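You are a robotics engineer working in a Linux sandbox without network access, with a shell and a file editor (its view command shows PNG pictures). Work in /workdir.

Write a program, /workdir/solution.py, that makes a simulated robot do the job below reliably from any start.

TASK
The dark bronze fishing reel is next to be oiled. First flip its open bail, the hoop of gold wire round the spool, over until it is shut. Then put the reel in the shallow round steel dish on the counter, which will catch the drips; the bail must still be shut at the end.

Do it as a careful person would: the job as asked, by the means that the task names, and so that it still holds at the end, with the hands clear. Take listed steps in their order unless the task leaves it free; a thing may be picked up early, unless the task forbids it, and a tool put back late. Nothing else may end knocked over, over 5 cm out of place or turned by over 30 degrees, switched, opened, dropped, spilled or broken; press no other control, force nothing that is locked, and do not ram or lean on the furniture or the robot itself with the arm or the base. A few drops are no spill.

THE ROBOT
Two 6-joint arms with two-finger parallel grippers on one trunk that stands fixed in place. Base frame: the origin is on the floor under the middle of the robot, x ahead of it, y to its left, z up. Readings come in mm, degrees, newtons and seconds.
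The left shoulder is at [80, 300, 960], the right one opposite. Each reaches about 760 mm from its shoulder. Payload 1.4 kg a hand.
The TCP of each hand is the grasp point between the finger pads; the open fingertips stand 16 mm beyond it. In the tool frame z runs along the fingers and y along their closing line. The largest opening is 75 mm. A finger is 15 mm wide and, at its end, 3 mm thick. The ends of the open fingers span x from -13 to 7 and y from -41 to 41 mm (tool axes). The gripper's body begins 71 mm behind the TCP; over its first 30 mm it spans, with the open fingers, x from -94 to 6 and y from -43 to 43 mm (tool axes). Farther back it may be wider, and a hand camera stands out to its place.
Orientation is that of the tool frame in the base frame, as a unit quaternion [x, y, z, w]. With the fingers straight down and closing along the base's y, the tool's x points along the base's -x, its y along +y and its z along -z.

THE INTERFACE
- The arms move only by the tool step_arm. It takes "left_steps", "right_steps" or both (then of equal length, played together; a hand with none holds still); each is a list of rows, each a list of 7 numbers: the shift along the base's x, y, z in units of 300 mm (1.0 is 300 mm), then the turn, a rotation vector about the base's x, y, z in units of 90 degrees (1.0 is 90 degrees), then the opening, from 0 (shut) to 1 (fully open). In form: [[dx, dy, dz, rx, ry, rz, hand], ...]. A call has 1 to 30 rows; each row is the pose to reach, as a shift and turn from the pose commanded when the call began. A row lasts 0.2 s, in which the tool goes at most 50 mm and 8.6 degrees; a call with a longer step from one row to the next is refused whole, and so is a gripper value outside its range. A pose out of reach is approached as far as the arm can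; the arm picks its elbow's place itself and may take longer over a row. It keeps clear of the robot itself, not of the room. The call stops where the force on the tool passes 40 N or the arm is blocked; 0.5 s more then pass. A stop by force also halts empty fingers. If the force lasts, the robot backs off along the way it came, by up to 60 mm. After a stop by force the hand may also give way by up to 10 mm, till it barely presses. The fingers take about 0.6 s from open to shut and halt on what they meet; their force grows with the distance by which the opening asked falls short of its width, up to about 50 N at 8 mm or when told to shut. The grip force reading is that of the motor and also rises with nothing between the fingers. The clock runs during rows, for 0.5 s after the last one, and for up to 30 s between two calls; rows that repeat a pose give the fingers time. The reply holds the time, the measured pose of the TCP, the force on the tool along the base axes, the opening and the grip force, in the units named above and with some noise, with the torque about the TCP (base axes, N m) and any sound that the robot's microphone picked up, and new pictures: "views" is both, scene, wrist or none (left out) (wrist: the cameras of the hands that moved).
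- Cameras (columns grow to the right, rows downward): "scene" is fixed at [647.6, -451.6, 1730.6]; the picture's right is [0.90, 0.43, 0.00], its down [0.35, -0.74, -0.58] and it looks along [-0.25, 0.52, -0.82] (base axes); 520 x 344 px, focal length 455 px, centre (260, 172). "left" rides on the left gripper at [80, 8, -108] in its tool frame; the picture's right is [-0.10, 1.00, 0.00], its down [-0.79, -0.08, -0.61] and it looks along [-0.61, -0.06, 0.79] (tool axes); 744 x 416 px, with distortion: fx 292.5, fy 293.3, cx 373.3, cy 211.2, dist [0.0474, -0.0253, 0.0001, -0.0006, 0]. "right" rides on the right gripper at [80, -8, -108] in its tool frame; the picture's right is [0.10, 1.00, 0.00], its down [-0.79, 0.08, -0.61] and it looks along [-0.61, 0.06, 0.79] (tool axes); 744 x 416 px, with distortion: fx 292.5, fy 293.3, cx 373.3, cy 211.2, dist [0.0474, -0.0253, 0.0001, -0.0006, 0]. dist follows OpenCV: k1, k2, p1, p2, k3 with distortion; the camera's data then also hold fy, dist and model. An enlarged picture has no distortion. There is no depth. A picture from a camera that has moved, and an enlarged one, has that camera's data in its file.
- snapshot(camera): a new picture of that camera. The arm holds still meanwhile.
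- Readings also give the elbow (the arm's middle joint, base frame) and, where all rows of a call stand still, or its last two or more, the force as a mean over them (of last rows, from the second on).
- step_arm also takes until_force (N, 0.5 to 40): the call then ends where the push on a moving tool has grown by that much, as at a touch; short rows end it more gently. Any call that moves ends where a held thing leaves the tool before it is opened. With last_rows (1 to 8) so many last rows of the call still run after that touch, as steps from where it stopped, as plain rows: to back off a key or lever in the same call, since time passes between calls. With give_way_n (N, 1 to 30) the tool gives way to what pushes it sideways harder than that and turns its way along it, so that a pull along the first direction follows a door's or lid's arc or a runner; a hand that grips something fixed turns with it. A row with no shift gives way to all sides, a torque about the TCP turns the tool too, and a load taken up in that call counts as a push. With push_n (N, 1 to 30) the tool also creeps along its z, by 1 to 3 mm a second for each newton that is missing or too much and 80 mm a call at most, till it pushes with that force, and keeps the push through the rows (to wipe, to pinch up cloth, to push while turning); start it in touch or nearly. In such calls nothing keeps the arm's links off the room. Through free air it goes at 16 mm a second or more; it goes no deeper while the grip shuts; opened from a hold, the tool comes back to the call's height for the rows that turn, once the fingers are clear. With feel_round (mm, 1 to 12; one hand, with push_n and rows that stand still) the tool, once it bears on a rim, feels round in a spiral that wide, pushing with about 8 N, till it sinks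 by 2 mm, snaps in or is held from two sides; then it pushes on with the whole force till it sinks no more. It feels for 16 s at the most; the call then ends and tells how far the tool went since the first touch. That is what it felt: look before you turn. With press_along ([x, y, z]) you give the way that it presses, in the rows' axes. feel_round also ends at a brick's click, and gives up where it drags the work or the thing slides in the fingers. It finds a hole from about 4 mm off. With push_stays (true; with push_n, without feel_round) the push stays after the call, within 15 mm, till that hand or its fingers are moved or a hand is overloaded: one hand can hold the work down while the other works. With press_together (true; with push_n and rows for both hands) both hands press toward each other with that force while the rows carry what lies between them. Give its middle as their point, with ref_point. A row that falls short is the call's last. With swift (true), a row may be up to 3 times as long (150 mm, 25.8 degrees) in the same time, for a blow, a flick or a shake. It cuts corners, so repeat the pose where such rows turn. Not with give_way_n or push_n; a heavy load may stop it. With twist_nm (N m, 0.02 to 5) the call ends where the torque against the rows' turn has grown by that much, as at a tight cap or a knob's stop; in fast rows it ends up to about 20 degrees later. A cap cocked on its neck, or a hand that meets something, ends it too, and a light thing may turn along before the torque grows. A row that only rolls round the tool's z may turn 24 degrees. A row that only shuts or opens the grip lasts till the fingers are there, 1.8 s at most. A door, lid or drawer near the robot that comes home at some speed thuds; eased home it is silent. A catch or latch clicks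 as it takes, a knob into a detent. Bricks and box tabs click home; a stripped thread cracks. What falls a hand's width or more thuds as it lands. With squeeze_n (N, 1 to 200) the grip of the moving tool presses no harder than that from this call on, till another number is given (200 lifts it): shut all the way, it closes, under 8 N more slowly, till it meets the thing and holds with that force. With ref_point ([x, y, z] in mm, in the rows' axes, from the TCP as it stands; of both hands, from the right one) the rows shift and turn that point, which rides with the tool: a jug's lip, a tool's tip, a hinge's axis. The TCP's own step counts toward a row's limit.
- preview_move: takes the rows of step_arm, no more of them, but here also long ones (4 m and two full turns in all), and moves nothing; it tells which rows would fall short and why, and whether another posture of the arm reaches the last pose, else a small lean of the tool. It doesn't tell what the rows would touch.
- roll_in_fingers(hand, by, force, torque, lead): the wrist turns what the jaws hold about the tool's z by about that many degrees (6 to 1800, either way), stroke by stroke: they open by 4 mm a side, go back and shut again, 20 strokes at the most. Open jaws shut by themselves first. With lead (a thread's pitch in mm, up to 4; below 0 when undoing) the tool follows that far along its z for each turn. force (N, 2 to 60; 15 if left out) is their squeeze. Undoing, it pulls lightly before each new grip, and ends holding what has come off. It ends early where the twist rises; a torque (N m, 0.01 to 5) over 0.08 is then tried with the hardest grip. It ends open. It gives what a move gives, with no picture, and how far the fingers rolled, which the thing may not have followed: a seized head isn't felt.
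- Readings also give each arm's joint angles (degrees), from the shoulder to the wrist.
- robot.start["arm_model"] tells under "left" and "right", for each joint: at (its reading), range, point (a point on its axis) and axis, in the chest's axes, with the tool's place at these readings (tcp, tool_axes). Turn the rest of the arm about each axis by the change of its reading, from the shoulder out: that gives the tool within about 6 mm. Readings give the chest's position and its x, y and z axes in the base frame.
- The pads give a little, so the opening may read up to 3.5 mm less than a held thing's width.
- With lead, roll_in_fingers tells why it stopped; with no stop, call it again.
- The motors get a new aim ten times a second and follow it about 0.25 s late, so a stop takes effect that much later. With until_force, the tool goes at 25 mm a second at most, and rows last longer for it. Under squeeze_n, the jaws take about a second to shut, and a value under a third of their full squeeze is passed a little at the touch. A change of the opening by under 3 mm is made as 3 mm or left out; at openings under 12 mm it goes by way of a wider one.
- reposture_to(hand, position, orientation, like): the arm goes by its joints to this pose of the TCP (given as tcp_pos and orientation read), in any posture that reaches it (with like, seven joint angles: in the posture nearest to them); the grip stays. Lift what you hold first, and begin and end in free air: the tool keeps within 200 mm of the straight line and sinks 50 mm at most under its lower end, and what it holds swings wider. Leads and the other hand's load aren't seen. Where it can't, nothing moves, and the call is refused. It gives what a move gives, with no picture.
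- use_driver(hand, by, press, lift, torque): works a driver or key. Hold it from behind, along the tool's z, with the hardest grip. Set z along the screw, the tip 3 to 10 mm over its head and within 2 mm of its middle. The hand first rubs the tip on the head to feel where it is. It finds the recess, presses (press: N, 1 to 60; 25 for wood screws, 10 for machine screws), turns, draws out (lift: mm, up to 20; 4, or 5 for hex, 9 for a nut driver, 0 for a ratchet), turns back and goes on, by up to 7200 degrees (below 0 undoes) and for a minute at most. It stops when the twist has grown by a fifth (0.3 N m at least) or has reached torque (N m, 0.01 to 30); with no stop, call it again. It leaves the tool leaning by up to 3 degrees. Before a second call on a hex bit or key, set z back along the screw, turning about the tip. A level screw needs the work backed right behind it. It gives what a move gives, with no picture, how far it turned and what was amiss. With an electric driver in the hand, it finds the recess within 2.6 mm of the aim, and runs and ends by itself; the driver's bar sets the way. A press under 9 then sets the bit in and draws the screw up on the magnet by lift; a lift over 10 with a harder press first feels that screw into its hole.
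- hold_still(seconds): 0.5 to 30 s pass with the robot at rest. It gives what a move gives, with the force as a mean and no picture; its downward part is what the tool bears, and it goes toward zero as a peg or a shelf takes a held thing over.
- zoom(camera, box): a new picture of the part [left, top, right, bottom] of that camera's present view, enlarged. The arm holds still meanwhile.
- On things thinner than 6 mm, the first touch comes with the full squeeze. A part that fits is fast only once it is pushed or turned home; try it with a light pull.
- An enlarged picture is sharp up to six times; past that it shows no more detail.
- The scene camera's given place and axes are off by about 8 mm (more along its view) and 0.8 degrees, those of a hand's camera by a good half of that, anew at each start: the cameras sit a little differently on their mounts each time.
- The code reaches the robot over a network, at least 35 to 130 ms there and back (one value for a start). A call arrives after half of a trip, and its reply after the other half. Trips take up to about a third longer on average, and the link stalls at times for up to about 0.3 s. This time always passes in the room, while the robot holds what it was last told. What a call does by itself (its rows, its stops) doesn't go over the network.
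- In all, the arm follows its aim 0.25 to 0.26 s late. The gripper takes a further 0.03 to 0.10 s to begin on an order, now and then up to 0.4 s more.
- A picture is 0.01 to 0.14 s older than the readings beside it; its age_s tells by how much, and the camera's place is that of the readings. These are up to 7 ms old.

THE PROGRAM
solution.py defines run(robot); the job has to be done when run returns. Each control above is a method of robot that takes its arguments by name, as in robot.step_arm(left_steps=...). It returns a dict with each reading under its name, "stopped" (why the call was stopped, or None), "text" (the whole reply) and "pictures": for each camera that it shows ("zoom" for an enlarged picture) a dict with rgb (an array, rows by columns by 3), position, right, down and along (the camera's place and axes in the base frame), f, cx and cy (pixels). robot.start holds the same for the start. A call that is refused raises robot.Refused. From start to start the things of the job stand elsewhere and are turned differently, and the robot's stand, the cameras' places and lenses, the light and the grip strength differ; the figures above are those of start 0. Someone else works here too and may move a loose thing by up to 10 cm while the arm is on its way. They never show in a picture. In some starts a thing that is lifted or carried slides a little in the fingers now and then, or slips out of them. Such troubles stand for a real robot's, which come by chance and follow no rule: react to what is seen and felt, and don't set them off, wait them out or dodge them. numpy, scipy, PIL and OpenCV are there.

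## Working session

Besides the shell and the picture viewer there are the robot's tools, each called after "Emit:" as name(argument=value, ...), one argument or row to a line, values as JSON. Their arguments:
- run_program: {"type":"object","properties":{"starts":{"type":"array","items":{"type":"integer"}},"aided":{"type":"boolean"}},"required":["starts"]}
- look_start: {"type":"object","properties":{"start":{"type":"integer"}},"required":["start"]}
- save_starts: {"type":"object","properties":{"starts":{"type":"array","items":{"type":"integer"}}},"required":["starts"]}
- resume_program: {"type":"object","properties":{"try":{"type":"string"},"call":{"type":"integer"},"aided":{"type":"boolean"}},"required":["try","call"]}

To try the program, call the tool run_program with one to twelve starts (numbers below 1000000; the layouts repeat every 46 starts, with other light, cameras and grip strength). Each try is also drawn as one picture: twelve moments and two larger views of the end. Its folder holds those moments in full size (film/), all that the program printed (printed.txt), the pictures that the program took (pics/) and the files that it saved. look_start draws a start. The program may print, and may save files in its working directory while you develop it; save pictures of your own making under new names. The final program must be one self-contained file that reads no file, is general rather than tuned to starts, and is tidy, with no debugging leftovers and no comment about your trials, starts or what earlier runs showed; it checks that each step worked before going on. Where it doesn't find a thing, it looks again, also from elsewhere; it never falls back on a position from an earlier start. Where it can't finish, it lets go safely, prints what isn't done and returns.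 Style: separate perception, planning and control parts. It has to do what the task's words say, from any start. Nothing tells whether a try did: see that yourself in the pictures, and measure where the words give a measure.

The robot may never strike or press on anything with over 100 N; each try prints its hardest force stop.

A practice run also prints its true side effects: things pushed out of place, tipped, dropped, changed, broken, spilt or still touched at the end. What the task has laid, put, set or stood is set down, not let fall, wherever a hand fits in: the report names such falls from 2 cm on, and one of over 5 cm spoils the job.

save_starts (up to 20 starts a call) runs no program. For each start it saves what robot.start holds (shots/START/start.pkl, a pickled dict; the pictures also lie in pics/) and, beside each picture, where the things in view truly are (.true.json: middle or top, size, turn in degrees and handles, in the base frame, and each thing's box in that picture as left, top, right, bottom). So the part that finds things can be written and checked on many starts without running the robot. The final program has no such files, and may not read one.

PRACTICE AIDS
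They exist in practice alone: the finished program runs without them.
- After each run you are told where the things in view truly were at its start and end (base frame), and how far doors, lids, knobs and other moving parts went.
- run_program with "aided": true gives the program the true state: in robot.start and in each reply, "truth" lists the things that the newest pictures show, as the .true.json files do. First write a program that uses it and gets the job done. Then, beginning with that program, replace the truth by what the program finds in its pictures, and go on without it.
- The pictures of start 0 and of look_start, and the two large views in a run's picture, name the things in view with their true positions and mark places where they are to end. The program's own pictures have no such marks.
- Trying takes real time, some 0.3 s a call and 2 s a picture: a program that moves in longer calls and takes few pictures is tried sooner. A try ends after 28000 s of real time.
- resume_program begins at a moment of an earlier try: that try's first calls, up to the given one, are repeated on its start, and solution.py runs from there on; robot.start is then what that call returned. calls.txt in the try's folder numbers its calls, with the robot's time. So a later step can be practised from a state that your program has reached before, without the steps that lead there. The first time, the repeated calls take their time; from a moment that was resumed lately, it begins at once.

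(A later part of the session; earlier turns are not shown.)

```bash
cd /workdir; cat src/s1*.py src/s2*.py
```

```text
"""Flip the bail of the bronze fishing reel shut, then set the reel in the steel dish.

Units are millimetres and degrees. Poses are 4x4 matrices, stacked along leading axes
where many are handled at once. The file has five parts: geometry, the shapes of the
things, perception, planning, and control with the job itself at the end.
"""
import contextlib
import copy
import functools
import itertools
from collections import namedtuple

import cv2
import numpy as np
from scipy import fft, ndimage
from scipy.spatial import ConvexHull, cKDTree
from scipy.spatial.transform import Rotation

# ======================================================================================
# Geometry and kinematics
# ======================================================================================


def norm(v):
    return np.linalg.norm(v, axis=-1)


def unit(v):
    v = np.asarray(v, float)
    return v / (norm(v)[..., None] + 1e-12)


def shift(offset):
    offset = np.asarray(offset, float)
    T = np.tile(np.eye(4), offset.shape[:-1] + (1, 1))
    T[..., :3, 3] = offset
    return T


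def turn(axis, degrees):
    i = 'xyz'.index(axis)
    j, k = (i + 1) % 3, (i + 2) % 3
    angle = np.radians(degrees)
    T = np.tile(np.eye(4), np.shape(angle) + (1, 1))
    T[..., j, j] = T[..., k, k] = np.cos(angle)
    T[..., k, j], T[..., j, k] = np.sin(angle), -np.sin(angle)
    return T


def pose(rotation, position):
    T = shift(position)
    T[..., :3, :3] = rotation
    return T


def inverse(T):
    back = np.swapaxes(T[..., :3, :3], -1, -2)
    return pose(back, -(back @ T[..., :3, 3:])[..., 0])


def apply(T, points):
    """The points (a list, or a single one) as seen from outside the frames T."""
    points = np.asarray(points, float)
    moved = np.atleast_2d(points) @ np.swapaxes(T[..., :3, :3], -1, -2) + T[..., None, :3, 3]
    return moved if points.ndim > 1 else moved[..., 0, :]


def aim(along, x_hint=(1, 0, 0)):
    """The turn whose z axis is `along` and whose x axis is nearest to the hint."""
    z = unit(along)
    y = unit(np.cross(z, x_hint))
    return pose(np.stack([np.cross(y, z), y, z], -1), np.zeros_like(z))


def to_pose(step):
    """A rotation vector and a shift, six numbers in all, as a pose."""
    return pose(Rotation.from_rotvec(step[:3], degrees=True).as_matrix(), step[3:])


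def to_step(T):
    return np.r_[Rotation.from_matrix(T[:3, :3]).as_rotvec(degrees=True), T[:3, 3]]


def difference(start, end):
    """The turn (about the frame's own origin) and shift from one pose to another, in outer axes."""
    return to_step(pose(end[:3, :3] @ start[:3, :3].T, end[:3, 3] - start[:3, 3]))


def displaced(T, step):
    return pose(to_pose(step)[:3, :3] @ T[:3, :3], T[:3, 3] + step[3:])


def between(start, end, stride, swing):
    """Poses up to `end` on the straight way, at most `stride` mm and `swing` degrees apart."""
    step = difference(start, end)
    count = max(1, int(np.ceil(max(norm(step[3:]) / stride, norm(step[:3]) / swing))))
    return np.array([displaced(start, step * k / count) for k in range(1, count + 1)])


def raised(T, height):
    return shift([0, 0, height]) @ T


def backed(T, distance):
    return T @ shift([0, 0, -distance])


def heading(v):
    return np.degrees(np.arctan2(v[..., 1], v[..., 0]))


def angle_between(a, b):
    return np.degrees(np.arccos(np.clip((unit(a) * unit(b)).sum(-1), -1, 1)))


SIDE = {'left': 1, 'right': -1}
HANDS = tuple(SIDE)
ARM_ROOT = {hand: np.array([60., 300 * side, 960]) for hand, side in SIDE.items()}
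SHOULDER_OFFSET, UPPER_ARM, WRIST_LINK = 20., 264., 74.
FOREARM = np.array([-60., 0, 245])
WRIST_TO_TCP = np.array([44., 0, 166.3])
JOINT_MIN = np.array([-148., -88, 2, -88, -88, -118])
JOINT_MAX = np.array([148., 118, 175, 88, 88, 118])
FULL_OPENING = 75.
CAMERA_MOUNT = {
    hand: shift([80, 7.85 * side, -107.8])
    @ aim([-.6092, -.0595 * side, .7908], [-.0977 * side, .9952, 0])
    for hand, side in SIDE.items()}


def link_frames(hand, joints):
    """Frames at the shoulder, the elbow, the forearm's end, the wrist and the TCP."""
    q = np.moveaxis(np.asarray(joints, float), -1, 0)
    shoulder = shift(ARM_ROOT[hand]) @ turn('z', q[0]) @ shift([SHOULDER_OFFSET, 0, 0])
    elbow = shoulder @ turn('y', q[1]) @ shift([0, 0, UPPER_ARM])
    forearm = elbow @ turn('y', q[2]) @ shift(FOREARM)
    wrist = forearm @ turn('y', q[3]) @ shift([0, 0, WRIST_LINK])
    tcp = wrist @ turn('x', q[4]) @ turn('z', q[5]) @ shift(WRIST_TO_TCP)
    return shoulder, elbow, forearm, wrist, tcp


def tool_pose(hand, joints):
    return link_frames(hand, joints)[-1]


def joint_angles(hand, T):
    """Inverse kinematics. Beyond reach the elbow's angle comes out below its range."""
    wrist = T[..., :3, 3] - T[..., :3, :3] @ WRIST_TO_TCP - ARM_ROOT[hand]
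    yaw = heading(wrist)
    M = turn('z', -yaw) @ T
    pitch = np.arctan2(M[..., 0, 2], M[..., 2, 2]) % (2 * np.pi)
    out = norm(wrist[..., :2]) - SHOULDER_OFFSET - WRIST_LINK * np.sin(pitch)
    up = wrist[..., 2] - WRIST_LINK * np.cos(pitch)
    forearm = norm(FOREARM)
    cosine = (out ** 2 + up ** 2 - UPPER_ARM ** 2 - forearm ** 2) / (2 * UPPER_ARM * forearm)
    bend = np.where(cosine < 1, np.arccos(np.clip(cosine, -1, 1)), -.3)
    lift = np.arctan2(out, up) - np.arctan2(forearm * np.sin(bend), UPPER_ARM + forearm * np.cos(bend))
    elbow = bend + np.arctan2(-FOREARM[0], FOREARM[2])
    swing = np.arcsin(np.clip(-M[..., 1, 2], -1, 1))
    roll = np.arctan2(M[..., 1, 0], M[..., 1, 1])
    return np.degrees(np.stack([np.radians(yaw), lift, elbow, pitch - lift - elbow, swing, roll], -1))


# ======================================================================================
# Shapes of the things
# ======================================================================================

COUNTER = 900.

# Look of each material: log brightness, red over green, green over blue, against the counter.
BACKGROUND, BLACK, BRONZE, STEEL, RED, GOLD, CHROME, DIAL, PAN, PAN_WALL, PAN_RIM = range(11)
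TONES = np.array([[0, 0, 0], [-1.3, .08, .08], [-.9, .18, .32], [-.5, .1, .1], [-.9, .8, .25],
                  [-.4, .7, 1.6], [-.15, .05, .1], [-.8, .15, .22], [0, .05, .1], [-.35, .07, .14],
                  [.35, .05, .1]], np.float32)

# A part is a tube through sections (x, y, z, half width, half height, material that follows)
# that lie square to `axis` ('t': to the tube itself); `power` 2 is elliptic, more is boxier.
Part = namedtuple('Part', 'name axis power sides sections')

# The reel's frame: origin at the rotor, z along the spool, x along the stem, the crank at -y.
# The bail's parts are given from its hinge, with the hoop standing along z.
REEL = [
    Part('body', 'z', 3, 16, [
        (.7, 0, -68.5, 4.9, 2, BLACK), (1.1, 0, -66.1, 10.4, 7.7, BLACK),
        (2.9, 0, -62.4, 14.2, 11.1, BLACK), (3.8, 0, -51.9, 20, 13.4, BLACK),
        (3.5, 0, -40.2, 23.6, 13.5, BLACK), (4, 0, -28.1, 22.5, 14, BLACK),
        (2.6, 0, -15.2, 18.2, 13.7, BLACK)]),
    Part('body', 'y', 2, 16, [
        (5.6, 13, -36.6, 11.5, 11.5, BLACK), (5.6, 18.8, -36.6, 9, 9, BLACK),
        (5.6, 19, -36.6, 7.6, 7.6, CHROME), (5.6, 24, -36.6, 6.5, 6.5, CHROME)]),
    Part('stem', 'x', 2.4, 16, [
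        (25.5, 0, -32.8, 6.7, 12.3, BRONZE), (36, 0, -26.4, 5.5, 7.3, BRONZE),
        (50.2, 0, -22.4, 4.4, 5.4, BRONZE), (67.2, 0, -19.4, 4.3, 5.4, BRONZE),
        (84, 0, -17.8, 5.9, 8.5, BRONZE), (93.5, 0, -18, 7, 13.6, BRONZE)]),
    Part('foot', 'z', 3, 16, [
        (95.8, 0, -53.2, .6, 4.4, BRONZE), (95.3, 0, -44.7, 1.2, 7.3, BRONZE),
        (95, 0, -17.5, 2.4, 8.2, BRONZE), (95.4, 0, 10, 1.2, 7.1, BRONZE),
        (95.7, 0, 17.3, .6, 4, BRONZE)]),
    Part('switch', 'x', 2, 8, [(-28.4, 3.2, -22.6, 2.8, 2.8, BLACK), (-18.8, 0, -22.1, 3, 3, BLACK)]),
    Part('crank', 'y', 2, 16, [
        (5.6, -37.3, -36.6, 4.8, 4.8, CHROME), (5.6, -20.2, -36.6, 7.5, 7.5, BLACK),
        (5.6, -18.6, -36.6, 9.5, 9.5, BLACK), (5.6, -13, -36.6, 11, 11, BLACK)]),
    Part('crank', 'z', 2.4, 16, [
        (6, -36.2, -39.1, 3.6, 3, BRONZE), (4.5, -41.3, -29, 3.8, 3.8, BRONZE),
        (1, -51, -10.3, 4.3, 3.5, BRONZE), (-2.5, -60.4, 11.8, 4.3, 3.4, BRONZE),
        (-3.9, -60, 20.7, 3.5, 1.5, BRONZE)]),
    Part('crank', 'y', 2, 16, [
        (-3.4, -103.8, 17.3, 4, 4, BLACK), (-3.4, -100.7, 17.3, 8.9, 8.9, BLACK),
        (-3.4, -92.5, 17.3, 9.7, 9.7, BLACK), (-3.4, -80, 17.3, 8.3, 8.3, BLACK),
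        (-3.4, -72.3, 17.3, 6.6, 6.6, CHROME), (-3.4, -70, 17.3, 4.3, 4.3, CHROME),
        (-3.4, -61, 17.3, 4.6, 4.6, CHROME)]),
    Part('rotor', 'z', 2, 16, [
        (0, 0, -15, 20, 20, BRONZE), (0, 0, -11, 20, 20, BRONZE), (0, 0, -7.9, 25.9, 25.9, BRONZE),
        (0, 0, -3.2, 26.9, 26.9, BRONZE), (0, 0, 4.6, 19.7, 19.7, BRONZE)]),
    *[Part('rotor', 'z', 3, 16, [
        (24.6 * s, 0, -7, 7, 9.2, BRONZE), (30.6 * s, 0, -3, 5.2, 10.7, BRONZE),
        (35.9 * s, 0, 4.6, 3.1, 8.6, BRONZE), (35.7 * s, 0, 26.7, 2.7, 8.6, BRONZE),
        (35.7 * s, 0, 36.4, 2.2, 3.6, BRONZE)]) for s in (1, -1)],
    Part('spool', 'z', 2, 32, [
        (0, 0, z, r, r, material) for z, r, material in [
            (5, 28, STEEL), (6.6, 28, RED), (22.1, 28, STEEL), (28.8, 28, STEEL), (33.8, 19, STEEL),
            (45, 19, STEEL), (46.9, 28.3, RED), (48.6, 28.4, STEEL), (50.8, 28.8, STEEL),
            (53.7, 22.2, STEEL), (53.9, 20.2, DIAL), (57.2, 15, DIAL), (59, 5, DIAL)]]),
    Part('spool', 'y', 2, 8, [
        (0, -17, 58.5, 1.5, 1.7, CHROME), (0, -10.7, 61.4, 2.8, 3.4, CHROME),
        (0, 0, 62.6, 3.2, 3.9, CHROME), (0, 10.7, 61.4, 2.8, 3.4, CHROME),
        (0, 17, 58.5, 1.5, 1.7, CHROME)]),
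    Part('bail', 'x', 2, 12, [(40.8, 0, 0, 5, 5, CHROME), (43.8, 0, 0, 5, 5, CHROME)]),
    Part('bail', 'x', 2, 12, [(-43.9, 0, 0, 7, 7, CHROME), (-40.7, 0, 0, 7, 7, CHROME)]),
    Part('bail', 'z', 2, 12, [(-43, 0, 0, 1.5, 5, CHROME), (-50, 0, 23.6, 1.7, 4.5, CHROME)]),
    Part('bail', 'x', 2, 12, [
        (-55.1, 0, 24.4, 3.1, 3.1, CHROME), (-51.8, 0, 24.4, 5.5, 5.5, CHROME),
        (-46.1, 0, 24.4, 5.8, 5.8, CHROME), (-39, 0, 24.4, 5.4, 5.4, CHROME)]),
    Part('wire', 't', 2, 8, [(43.7, 0, 3, 2.2, 2.2, CHROME)] + [
        (x, 0, z, 1.1, 1.1, GOLD) for x, z in [
            (44, 11.9), (41.6, 25.4), (35.2, 38.2), (24.7, 48.7), (11.1, 55.1), (-3.2, 57),
            (-18.5, 54.3), (-33.1, 45), (-43.5, 30)]]),
]
REEL_CENTRE = np.array([12., -12, 0])
REEL_RADIUS = 112.
REEL_MASS_CENTRE = np.array([4., -6, -7])
BAIL_SHUT, BAIL_OPEN = 0, 118
CRANK_HUB, GEAR_RATIO = np.array([5.6, 0, -36.6]), 5.2
# How the reel lies on a flat top: on the rear of its body, the end of its foot and its crank.
RESTING = shift([0, 0, COUNTER + 57]) @ turn('y', 39.55) @ turn('z', 77.24)
# How it lies in the dish, from the dish's middle: body on the floor, crank and stem over the rim.
SEATED = shift([7, -14, 4]) @ displaced(RESTING, np.array([-2.5, 2.5, 0, 0, 0, -COUNTER]))
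SPOOL_WIDTH = 57.

DISH_RADIUS, DISH_HEIGHT, DISH_FLOOR = 61., 23., 5.5
DISH = [Part('dish', 'z', 2, 48, [
    (0, 0, z, r, r, material) for z, r, material in [
        (0, 47, PAN_WALL), (19, 55.5, PAN_WALL), (19.8, 60, PAN_WALL), (21.4, DISH_RADIUS, PAN_RIM),
        (DISH_HEIGHT, 59.8, PAN_RIM), (22, 56.5, PAN_RIM), (20.5, 54.7, PAN_WALL), (DISH_FLOOR, 47.8, PAN),
        (DISH_FLOOR, 1, PAN)]])]

# A finger's sections: z, back and front x, and its inner and outer face from half the opening.
FINGER = np.array([
    [16.8, -7.8, 3.9, .9, 3.2], [13, -11.3, 4.6, .9, 3.6], [0, -21.4, 4.5, .8, 6],
    [-12, -32.1, 5, 1.5, 7.8], [-25, -42.3, 5.4, 1.9, 12.8], [-40, -55, 4.8, 2.8, 20],
    [-55, -74, 8.5, 3.5, 21.7], [-63, -94, 8.6, 4, 21.7]])


def bail_frame(angle):
    return shift([0, 0, 29.7]) @ turn('x', np.subtract(angle, 76.2))


def rings_of(part):
    """The corners of each of a part's sections."""
    sections = np.array(part.sections)
    angle = np.arange(part.sides) * 2 * np.pi / part.sides
    outline = np.stack([np.cos(angle), np.sin(angle)])
    outline *= (abs(outline) ** part.power).sum(0) ** (-1 / part.power) * (1 + 2.5 / part.sides ** 2)
    x, y, z = np.eye(3)
    if part.axis == 't':
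        u, v = np.cross(y, unit(np.gradient(sections[:, :3], axis=0))), y
    else:
        u, v = {'x': (y, z), 'y': (-x, z), 'z': (x, y)}[part.axis]
    axes = np.stack([u * sections[:, 3:4], v * sections[:, 4:5]], 1)
    return sections[:, None, :3] + outline.T @ axes


class Mesh:
    """Closed tubes of quads, with points along all edges from which an outline is picked."""

    def __init__(self, tubes, centre, radius):
        self.centre, self.radius = np.array(centre, float), radius
        self.tubes = [(name, rings.reshape(-1, 3)) for name, rings, _ in tubes]
        corners, faces, edges, materials, names = [], [], [], [], []
        for name, rings, ring_materials in tubes:
            sides = rings.shape[1]
            lids = [np.tile(rings[end].mean(0), (1, sides, 1)) for end in (0, -1)]
            rings = np.concatenate([lids[0], rings, lids[1]])
            here = sum(map(len, corners)) + np.arange(len(rings) * sides).reshape(-1, sides)
            face = sum(map(len, faces)) + np.arange(here.size - sides).reshape(-1, sides)
            beside, face_beside = np.roll(here, -1, 1), np.roll(face, -1, 1)
            corners.append(rings.reshape(-1, 3))
            faces.append(np.stack([here[:-1], beside[:-1], beside[1:], here[1:]], 2).reshape(-1, 4))
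            edges.append(np.stack([here[1:-1], beside[1:-1], face[:-1], face[1:]], 2).reshape(-1, 4))
            edges.append(np.stack([beside[1:-2], beside[2:-1], face[1:-1], face_beside[1:-1]], 2).reshape(-1, 4))
            materials.append(np.repeat(ring_materials[:1] + ring_materials, sides))
            names.append(np.full(face.size, name))
        self.corners, self.faces, self.materials, edges, names = map(
            np.concatenate, (corners, faces, materials, edges, names))
        quads = self.corners[self.faces]
        self.normals = unit(np.cross(quads[:, 2] - quads[:, 0], quads[:, 3] - quads[:, 1]))
        self.middles = quads.mean(1)
        start, span = self.corners[edges[:, 0]], self.corners[edges[:, 1]] - self.corners[edges[:, 0]]
        counts = np.maximum(1, np.round(norm(span) / 2.5)).astype(int)
        share = np.concatenate([np.arange(count) + .5 for count in counts])
        self.pieces = np.repeat(span / counts[:, None], counts, 0)
        self.points = np.repeat(start, counts, 0) + self.pieces * share[:, None]
        self.flanks = np.repeat(edges[:, 2:], counts, 0)
        self.seams = self.materials[self.flanks[:, 0]] != self.materials[self.flanks[:, 1]]
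        self.names = names[self.flanks[:, 0]]

    def points_of(self, *names):
        return self.points[np.isin(self.names, names)]


def tube_of(part, frame=np.eye(4)):
    return part.name, apply(frame, rings_of(part)), [section[5] for section in part.sections]


@functools.lru_cache(64)
def reel_mesh(bail, rotor=0):
    hoop = turn('z', -rotor) @ bail_frame(bail)
    frames = {'rotor': turn('z', -rotor), 'bail': hoop, 'wire': hoop,
              'crank': shift(CRANK_HUB) @ turn('y', -rotor / GEAR_RATIO) @ shift(-CRANK_HUB)}
    return Mesh([tube_of(part, frames.get(part.name, np.eye(4))) for part in REEL], REEL_CENTRE, REEL_RADIUS)


@functools.lru_cache(None)
def wire_points():
    """Points 2 mm apart along the gold wire, in the bail's frame."""
    line = np.array(next(part.sections for part in REEL if part.name == 'wire'))[1:, :3]
    run = np.r_[0, np.cumsum(norm(np.diff(line, axis=0)))]
    return np.transpose([np.interp(np.arange(0, run[-1], 2), run, column) for column in line.T])


def lying_poses(mesh):
    """The ways in which the reel may lie on the counter after a short fall, the usual one first."""
    planes = ConvexHull(mesh.corners - REEL_MASS_CENTRE).equations
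    downs, heights = planes[:, :3], -planes[:, 3]
    stable = (((downs * heights[:, None]) @ downs.T - heights).max(1) < 1e-6) & (heights < 45)
    poses = [RESTING]
    for down, height in sorted(zip(downs[stable], heights[stable]), key=lambda entry: entry[0] @ RESTING[2, :3]):
        if all(angle_between(-down, known[2, :3]) > 15 for known in poses):
            poses.append(shift([0, 0, COUNTER + height]) @ inverse(aim(-down, (0, 0, 1))) @ shift(-REEL_MASS_CENTRE))
    return poses


@functools.lru_cache(None)
def dish_mesh():
    return Mesh([tube_of(part) for part in DISH], [0, 0, 12], 75.)


@functools.lru_cache(None)
def finger_mesh(opening):
    tubes = []
    for side in (1, -1):
        rings = [[(x, side * (opening / 2 + y), z)
                  for x, y in ((front, inner), (front, outer), (back, outer), (back, inner))][::-side]
                 for z, back, front, inner, outer in FINGER]
        tubes.append(('finger', np.array(rings), [BLACK] * len(FINGER)))
    return Mesh(tubes, [0, 0, -20], 90.)


def block(xs, ys, zs, radius):
    return [(x, y, z, radius) for x in xs for y in ys for z in zs]


@functools.lru_cache(None)
def hand_balls(opening):
    """Balls (x, y, z, radius) in the tool frame that fill the fingers, gripper and camera."""
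    balls = []
    for z in (14.5, 10, 5, 0, -6, -13, -21, -30, -41, -54):
        back, front, inner, outer = (np.interp(-z, -FINGER[:, 0], column) for column in FINGER.T[1:])
        radius = max(2., .55 * (outer - inner))
        count = int(np.ceil((front - back - 2 * radius) / max(5, 1.5 * radius))) + 1
        y = (opening + inner + outer) / 2
        balls += block(np.linspace(back + radius, front - radius, count), (y, -y), [z], radius)
    width = max(43, opening / 2 + 22) - 18
    balls += block(np.linspace(-76, -10, 4), np.linspace(-width, width, 4), [-83], 22)
    balls += block([-44], [0], (-115, -140, -166), 36)
    balls += block(np.linspace(0, 66, 5), [0], [-118], 15) + block([88], (-8, 8), [-116], 19)
    return np.array(balls)


def arm_balls(hand, joints, opening):
    """Centres and radii of balls that fill an arm from the elbow on, in the base frame."""
    _, elbow, forearm, wrist, tcp = link_frames(hand, joints)
    groups = [(tcp, hand_balls(opening)),
              (wrist, np.array(block((-35, -70), [0], [0], 38) + block([-35], [0], [-40], 42))),
              (elbow, np.array([(*(FOREARM * share), 46) for share in np.linspace(0, 1, 6)]))]
    return (np.concatenate([apply(frame, balls[:, :3]) for frame, balls in groups], -2),
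            np.concatenate([balls[:, 3] for _, balls in groups]))
```

```bash
cd /workdir; cat src/s6*.py
```

```text
# ======================================================================================
# Planning: free space
# ======================================================================================

# What the planner knows: the poses of reel and dish, the angles of bail and rotor, the front
# and back of the counter's plain strip, how far back the reel has been seen to lie (so that
# nothing else lies there), and the errors of each arm's joint readings.
World = namedtuple('World', 'reel bail rotor dish strip farthest offsets')

PLAN_MIN = np.array([-100., -70, 28, -82, -82, -112])
PLAN_MAX = np.array([100., 100, 160, 82, 82, 112])
PARKED = {hand: np.array([25. * side, -25, 80, 70, 0, 0]) for hand, side in SIDE.items()}
CLUTTER = ((70, 30), (125, 120))  # how far behind the strip other things may lie, and how high
FAR = 60.


def strain(world, hand, joints):
    """Grows as the joints near their limits, and is infinite beyond them."""
    read = joints - world.offsets[hand]
    room = np.minimum(read - PLAN_MIN, PLAN_MAX - read)
    return np.where(room.min(-1) < 0, np.inf, (np.maximum(0, 1 - room / 20) ** 2).sum(-1))


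def thinned(points, spacing):
    return points[np.unique(np.round(points / spacing), axis=0, return_index=True)[1]]


@functools.lru_cache(64)
def reel_tree(bail, rotor):
    return cKDTree(thinned(reel_mesh(bail, rotor).points, 2.5))


def gap_to(tree, centres, radii, enough=FAR):
    distances = tree.query(centres, distance_upper_bound=enough + np.max(radii))[0]
    return np.minimum((distances - radii).min(-1), enough)


def gap_to_counter(centres, radii):
    return (centres[..., 2] - radii).min(-1) - COUNTER


def gap_to_dish(world, centres, radii):
    local = centres - world.dish[:3, 3]
    outside = np.maximum(0, [norm(local[..., :2]) - DISH_RADIUS, local[..., 2] - DISH_HEIGHT])
    return (np.hypot(*outside) - radii).min(-1)


def gap_to_clutter(world, centres, radii):
    gaps = [np.maximum(max(world.strip[1] + behind, world.farthest + 20) - centres[..., 0],
                       centres[..., 2] - COUNTER - height) for behind, height in CLUTTER]
    return (np.min(gaps, 0) - radii).min(-1)


def arm_gap(world, hand, joints, opening=FULL_OPENING):
    """How far the arm in these postures stays from the counter and all that lies on it."""
    centres, radii = arm_balls(hand, joints, opening)
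    gaps = [gap_to_counter(centres, radii), gap_to_dish(world, centres, radii), gap_to_clutter(world, centres, radii)]
    if world.reel is not None:
        gaps.append(gap_to(reel_tree(world.bail, world.rotor), apply(inverse(world.reel), centres), radii))
    return np.min(gaps, 0)


def can_pass(world, hand, tools, opening, gap):
    """Whether the arm reaches all these poses and keeps that far from everything but the reel."""
    joints = joint_angles(hand, np.asarray(tools))
    return (np.isfinite(strain(world, hand, joints)).all()
            and arm_gap(world._replace(reel=None), hand, joints, opening).min() > gap)


def joint_line(start, end):
    return np.linspace(start, end, int(abs(end - start).max() / 2.5) + 2)


def route(world, hand, start, end, opening):
    """Postures along a free way between two postures, or None."""
    def is_free(first, last):
        way = joint_line(first, last)
        gaps = arm_gap(world, hand, way, opening)
        travelled = np.r_[0, np.cumsum(norm(np.diff(tool_pose(hand, way)[:, :3, 3], axis=0)))]
        wanted = np.minimum(gaps[0] - 2 + travelled / 5, gaps[-1] - 2 + (travelled[-1] - travelled) / 5)
        return (gaps >= np.minimum(wanted, 30)).all()

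    def exits(first, last):
        random = np.random.default_rng(0)
        stops = (first + (last - first) * random.uniform(0, .5, (300, 1)) + [0, -12, 0, 0, 0, 0]
                 + random.normal(0, 1, (300, 6)) * [6, 12, 18, 18, 12, 5])
        stops = stops[np.isfinite(strain(world, hand, stops))]
        stops = stops[arm_gap(world, hand, stops) > 45]
        stops = stops[np.argsort(norm(stops - first) + norm(stops - last))]
        return [first, *itertools.islice((stop for stop in stops if is_free(first, stop)), 12)]

    if is_free(start, end):
        return joint_line(start, end)
    pairs = itertools.product(exits(start, end), exits(end, start))
    for first, last in sorted(pairs, key=lambda pair: norm(np.diff([start, *pair, end], axis=0)).sum()):
        if is_free(first, last):
            return np.concatenate([joint_line(start, first), joint_line(first, last), joint_line(last, end)])
    return None


def share_in_view(hand, tools, points):
    """The share of the points that the hand's camera sees past its own open fingers."""
    local = apply(inverse(tools @ CAMERA_MOUNT[hand]), points)
    x, y = np.moveaxis(local[..., :2] / np.maximum(local[..., 2:], 1e-3), -1, 0)
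    behind_fingers = (y > 0) & (abs(abs(x) - .28 - .3 * y) < .05 + .35 * y)
    return ((abs(x) < 1.1) & (y > -.62) & (y < .4) & ~behind_fingers).mean(-1)


def viewpoints(world, hand, points, near, distance=220., gap=45.):
    """Postures near the given one, best first, from which the hand's camera sees the points."""
    random = np.random.default_rng(0)
    joints = near + random.normal(0, 1, (6000, 6)) * random.uniform(.3, 2, (6000, 1)) * [10, 15, 25, 20, 20, 20]
    joints = joints[np.isfinite(strain(world, hand, joints))]
    tools = tool_pose(hand, joints)
    sight = apply(tools, CAMERA_MOUNT[hand][:3, 3]) - points.mean(0)
    cost = (6 * (1 - share_in_view(hand, tools, points)) + abs(norm(sight) - distance) / 60
            + 4 * np.maximum(0, .5 - unit(sight)[:, 2]) + norm(joints - near) / 60 + strain(world, hand, joints))
    joints = joints[np.argsort(cost)[:400]]
    return joints[arm_gap(world, hand, joints) > gap]


# ======================================================================================
# Planning: flips, grasps and carries
# ======================================================================================

Flip = namedtuple('Flip', 'hand stroke')  # tool poses in the reel's frame
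Move = namedtuple('Move', 'hand grasp carry')
Grasp = namedtuple('Grasp', 'pose hold cost')  # the tool's pose in the reel's frame
Carry = namedtuple('Carry', 'way target into_dish')  # poses of the reel

# A part to hold the reel by: frames on it (x along the part), the angles round it and leans
# along it from which the fingers may come, their opening, the part's width, the lever of the
# reel's weight that the pads bear without pivoting, and a cost.
Hold = namedtuple('Hold', 'frames arounds leans opening width lever cost')
HOLDS = [
    Hold(shift([[0, 0, 14], [0, 0, 48]]) @ turn('y', -90), range(0, 360, 10), range(-90, 16, 15), FULL_OPENING, 57, 9, 0),
    Hold(shift([[50, 0, -22.4], [56, 0, -21.4]]) @ turn('y', -10), (60, 70, 80), range(-45, 46, 15), 30., 12, 20, 2)]

STAND_OFF = 55.  # from how far back the fingers go straight in
CARRY_HEIGHT = 36.  # of the reel's lowest point
MOVE_COST = 5.


def in_cone(random, count, half_angle):
    """Random turns whose z axes lie within a cone round z."""
    tilt = np.degrees(np.arccos(random.uniform(np.cos(np.radians(half_angle)), 1, count)))
    return turn('z', random.uniform(0, 360, count)) @ turn('y', tilt) @ turn('z', random.uniform(0, 360, count))


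def room_for_hand(bail, rotor, tools, opening):
    """How far (up to 10 mm) a hand with these poses in the reel's frame stays from the reel."""
    balls = hand_balls(opening)
    return gap_to(reel_tree(bail, rotor), apply(tools, balls[:, :3]), balls[:, 3], 10)


def room_over_counter(tools, opening):
    balls = hand_balls(opening)
    return gap_to_counter(apply(tools, balls[:, :3]), balls[:, 3])


def rotor_load(tools, angles):
    """The torque on the rotor for each unit of torque on the bail when the shut fingers push the wire.

    Above zero the rotor bears on its anti-reverse catch; below, it would spin away from the fingers.
    """
    shares = np.linspace(0, 1, 14)
    blend = np.array([[(1 - u) * (1 - v), u * (1 - v), u * v, (1 - u) * v] for u in shares for v in shares])
    skin = thinned((blend @ finger_mesh(0).corners[finger_mesh(0).faces]).reshape(-1, 3), .7)
    wire = apply(inverse(tools) @ bail_frame(angles - 13), wire_points())
    distances, nearest = cKDTree(skin).query(wire, distance_upper_bound=16)
    closest = np.arange(len(wire)), distances.argmin(1)
    contact, finger = ((tools @ shift(point))[:, :3, 3] for point in (wire[closest], skin[nearest[closest]]))
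    push = contact - finger
    return np.cross(contact, push)[:, 2] / np.cross(push, contact - bail_frame(0)[:3, 3])[:, 0]


@functools.lru_cache(None)
def wire_pushes():
    """Ways for the shut fingertips to push the wire past its dead point, and a cost for each.

    A way is five tool poses in the rotor's frame, from behind the open wire to the stroke's end.
    """
    count, random = 8000, np.random.default_rng(0)
    touch = random.choice(wire_points()[abs(wire_points()[:, 0] - 14) < 21], count)
    inward = -unit(touch * [1.3, 0, 1])
    angles = np.linspace(BAIL_OPEN + np.degrees(17 / touch[:, 2]), 52, 5).T
    rolled = 90 + random.uniform(0, 1, (count, 1)) * (angles - 90)
    tools = bail_frame(rolled) @ (aim(inward) @ in_cone(random, count, 60))[:, None]
    tools[..., :3, 3] = (bail_frame(angles) @ shift(touch)[:, None])[..., :3, 3]
    slant = angle_between(tools[..., :3, 2], (bail_frame(angles)[..., :3, :3] @ inward[:, None, :, None])[..., 0])
    tools, slant = tools @ shift([2, 0, -8]), slant[:, 1:].max(1)
    tools, slant, angles, touch = (values[slant < 60] for values in (tools, slant, angles, touch))
    load = np.min([rotor_load(tools[:, stage], angles[:, stage]) for stage in (1, 2, 3)], 0)
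    costs = (slant / 45) ** 2 + (touch[:, 0] / 35) ** 2 + (np.maximum(0, .2 - load) / .15) ** 2
    return tools[load > 0], costs[load > 0]


@functools.lru_cache(None)
def all_strokes(rotor):
    """The pushes, in the reel's frame, in which the hand touches nothing but the wire."""
    tools, costs = wire_pushes()
    tools, gaps, keep = turn('z', -rotor) @ tools, np.full(len(tools), 10.), np.arange(len(tools))
    for bail, stage, back in [(BAIL_OPEN, 0, 0), (BAIL_SHUT, 4, 0), (25, 4, 0), (30, 3, 0), (50, 2, 0), (60, 1, 0),
                              (BAIL_OPEN, 0, 20), (BAIL_SHUT, 4, 20), (BAIL_OPEN, 0, STAND_OFF),
                              (BAIL_SHUT, 4, STAND_OFF)]:
        opening = FULL_OPENING if back == STAND_OFF else 0
        gaps[keep] = np.minimum(gaps[keep], room_for_hand(bail, rotor, backed(tools[keep, stage], back), opening))
        keep = keep[gaps[keep] > 4]
    return tools[keep], (costs + (10 - gaps) / 4)[keep]


def with_stand_offs(strokes):
    return np.concatenate([backed(strokes[..., :1, :, :], STAND_OFF), strokes,
                           backed(strokes[..., -1:, :, :], STAND_OFF)], -3)


def strokes_for(rotor, place):
    """The strokes, with their costs, that keep clear of the counter when the reel lies like this."""
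    strokes, costs = all_strokes(4 * round(rotor / 4))
    ends = place @ with_stand_offs(strokes)[:, [0, 1, -2]]
    keep = (room_over_counter(ends, 0).min(1) > 10) & (room_over_counter(ends[:, 0], FULL_OPENING) > 12)
    return strokes[keep], costs[keep]


@functools.lru_cache(None)
def all_grasps(bail, rotor):
    """The grasps for which the open fingers get in past the rest of the reel."""
    grasps = []
    for hold in HOLDS:
        frame, around, lean, roll = np.transpose(list(itertools.product(
            range(len(hold.frames)), hold.arounds, hold.leans, (0, 180))))
        tools = hold.frames[frame] @ turn('x', around) @ turn('y', lean) @ turn('z', roll) @ shift([7, 0, -2])
        gaps = np.min([room_for_hand(bail, rotor, backed(tools, back), hold.opening)
                       for back in (0, 10, 20, 35, STAND_OFF)], 0)
        grasps += [Grasp(tool, hold, hold.cost + (max(0, 8 - gap) / 3) ** 2)
                   for tool, gap in zip(tools, gaps) if gap > 3]
    return grasps


def holding_cost(grasp, place):
    """Grows where the reel's weight would pivot it between the pads, or the hand nears the counter."""
    tool = place @ grasp.pose
    lever = abs(np.cross(apply(place, REEL_MASS_CENTRE) - tool[:3, 3], [0, 0, -1]) @ tool[:3, 1]) / grasp.hold.lever
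    room = room_over_counter(tool, grasp.hold.opening)
    if lever > 2.5 or room < 6:
        return np.inf
    return grasp.cost + lever ** 2 + 25 * max(0, lever - 1.2) + max(0, 16 - room) / 8


def free_spots(world):
    """Poses in which the reel can be left on the plain strip, clear of the dish."""
    front, back = world.strip
    spots = shift([(x, y, 0) for x in np.arange(front + 45, back, 25) for y in range(-350, 351, 50)])
    spots = (spots[:, None] @ turn('z', range(0, 360, 15)) @ RESTING).reshape(-1, 4, 4)
    points = thinned(reel_mesh(world.bail, world.rotor).points, 14)
    supports = apply(spots, points[apply(RESTING, points)[:, 2] < COUNTER + 14])[..., 0]
    from_dish = norm(apply(spots, points)[..., :2] - world.dish[:2, 3]).min(1)
    return spots[(supports.min(1) > front + 15) & (supports.max(1) < back + 25) & (from_dish > DISH_RADIUS + 30)]


def seats(world):
    return shift([*world.dish[:2, 3], COUNTER]) @ turn('z', range(0, 360, 10)) @ SEATED


def lies_in_dish(world):
    """Whether the reel's weight is over the dish's floor and its body reaches down to that."""
    local = shift(-world.dish[:3, 3]) @ world.reel
    points = apply(local, reel_mesh(world.bail, world.rotor).corners)
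    lowest = points[norm(points[:, :2]) < DISH_RADIUS - 10, 2].min(initial=np.inf)
    return norm(apply(local, REEL_MASS_CENTRE)[:2]) < 28 and lowest < DISH_FLOOR + 7


def carry_ways(world, target):
    """The reel's poses from over where it is to over the target: turning the short way, then the long."""
    points = thinned(reel_mesh(world.bail, world.rotor).points, 5)
    step = difference(world.reel, target)
    for spin in (step[:3], step[:3] - 360 * unit(step[:3])):
        count = int(max(norm(step[3:]) / 20, norm(spin) / 6)) + 2
        way = np.array([displaced(world.reel, np.r_[spin, step[3:]] * share) for share in np.linspace(0, 1, count)])
        way[:, 2, 3] += CARRY_HEIGHT - gap_to_counter(apply(way, points), 0)
        if gap_to_clutter(world, apply(way, points), 0).min() > -15:
            yield way


def handling_cost(world, hand, tools):
    """The strain of picking up or setting down with the tool at these poses."""
    cost = strain(world, hand, joint_angles(hand, tools))
    near = np.isfinite(cost)
    for other in (backed(tools[near], STAND_OFF), raised(tools[near], CARRY_HEIGHT)):
        cost[near] = np.maximum(cost[near], strain(world, hand, joint_angles(hand, other)))
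    return 2 * cost


class Planner:
    """Picks the next step: a flip, or a move into the dish or to a spot that brings it nearer.

    Each place where the reel could be put has a value for each state of the bail: the cost of
    finishing the job from there. `whim` adds that much chance to the costs, so that what went
    wrong is not just repeated.
    """

    def __init__(self, world, whim):
        self.world, self.whim, self.random = world, whim, np.random.default_rng(round(100 * whim))
        spots = free_spots(world)
        self.places = np.concatenate([spots, seats(world)])
        self.in_dish = np.arange(len(self.places)) >= len(spots)
        self.options, self.tables, self.values = {}, {}, {}
        self.evaluate(BAIL_SHUT, np.where(self.in_dish, 0, np.inf), moves=2)
        if world.bail == BAIL_OPEN:
            self.evaluate(BAIL_OPEN, np.where(self.in_dish, np.inf, self.values[BAIL_SHUT] + self.flip_costs()), moves=1)

    def evaluate(self, bail, values, moves):
        """Lower the places' values by what this many moves make possible.

        The table has a row for each hand and grasp: the cost of holding the reel so at each place.
        """
        grasps = [grasp for grasp in all_grasps(bail, self.world.rotor) if np.isfinite(holding_cost(grasp, RESTING))]
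        costs = np.array([holding_cost(grasp, RESTING) / 2 for grasp in grasps])
        tools = self.places @ np.array([grasp.pose for grasp in grasps])[:, None]
        table = np.concatenate([costs[:, None] + handling_cost(self.world, hand, tools) for hand in HANDS])
        for _ in range(moves):
            values = np.minimum(values, (MOVE_COST + table + (table + values).min(1, keepdims=True)).min(0))
        self.options[bail], self.tables[bail], self.values[bail] = list(itertools.product(HANDS, grasps)), table, values

    def flip_costs(self):
        strokes, costs = strokes_for(self.world.rotor, RESTING)
        some = np.argsort(costs)[:len(costs) // 2:max(1, len(costs) // 80)]
        tools = self.places[:, None, None] @ with_stand_offs(strokes[some])[:, [0, 1, -2]]
        return np.min([costs[some] + 2 * strain(self.world, hand, joint_angles(hand, tools)).max(2)
                       for hand in HANDS], 0).min(1, initial=np.inf)

    def onward_costs(self, bail):
        """The cost of carrying the reel to each place, and of going on from there."""
        reel = self.world.reel
        turning = angle_between(self.places[:, :3, 2] * [1, 1, 0], reel[:3, 2] * [1, 1, 0])
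        return self.values[bail] + norm(self.places[:, :3, 3] - reel[:3, 3]) / 400 + turning / 150

    def picking_costs(self, bail):
        """For each hand and grasp, the cost of picking the reel up where it lies."""
        world, costs = self.world, []
        for hand, grasp in self.options[bail]:
            tools = np.array([backed(world.reel @ grasp.pose, back) for back in (0, 25, STAND_OFF)])
            cost = handling_cost(world, hand, tools[:1])[0]
            if np.isfinite(cost) and can_pass(world, hand, tools, grasp.hold.opening, 4):
                costs.append(MOVE_COST + cost + holding_cost(grasp, world.reel) / 2)
            else:
                costs.append(np.inf)
        return np.array(costs)

    def ranked(self, costs, most):
        """The indices of the lowest finite costs."""
        order = np.argsort(costs + self.random.uniform(0, self.whim, len(costs)))[:most]
        return order[np.isfinite(costs[order])]

    def best_flip(self):
        world = self.world
        strokes, costs = strokes_for(world.rotor, world.reel)
        tools = world.reel @ with_stand_offs(strokes)
        costs = np.concatenate([costs + 2 * strain(world, hand, joint_angles(hand, tools)).max(1) for hand in HANDS])
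        onward = self.picking_costs(BAIL_SHUT) + (self.tables[BAIL_SHUT] + self.onward_costs(BAIL_SHUT)).min(1)
        for index in self.ranked(costs, 200):
            hand, which = HANDS[index // len(strokes)], index % len(strokes)
            if can_pass(world, hand, tools[which], 0, 8) and can_pass(world, hand, tools[which, :1], FULL_OPENING, 10):
                return costs[index] + onward.min(), Flip(hand, strokes[which])
        return np.inf, None

    def best_carry(self, hand, grasp, most=80):
        """Where to take the reel when it is held like this, and along which way."""
        world, opening = self.world, grasp.hold.opening
        costs = handling_cost(world, hand, self.places @ grasp.pose) + self.onward_costs(world.bail)
        for index in self.ranked(costs, most):
            target = self.places[index]
            if can_pass(world, hand, [backed(target @ grasp.pose, back) for back in (0, 25, STAND_OFF)], opening, 3):
                for way in carry_ways(world, target):
                    if can_pass(world, hand, way @ grasp.pose, opening, 8):
                        return costs[index], Carry(way, target, self.in_dish[index])
        return np.inf, None

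    def best_move(self):
        bail, best = self.world.bail, (np.inf, None)
        picking = self.picking_costs(bail)
        hopes = picking + (self.tables[bail] + self.onward_costs(bail)).min(1)
        for index in self.ranked(hopes, 12):
            if hopes[index] >= best[0]:
                break
            hand, grasp = self.options[bail][index]
            cost, carry = self.best_carry(hand, grasp)
            cost += picking[index] + holding_cost(grasp, RESTING) / 2
            if cost < best[0]:
                best = cost, Move(hand, grasp, carry)
        return best

    def next_step(self):
        steps = [self.best_move()] if self.world.bail == BAIL_SHUT else [self.best_flip(), self.best_move()]
        return min(steps, key=lambda entry: entry[0])
```

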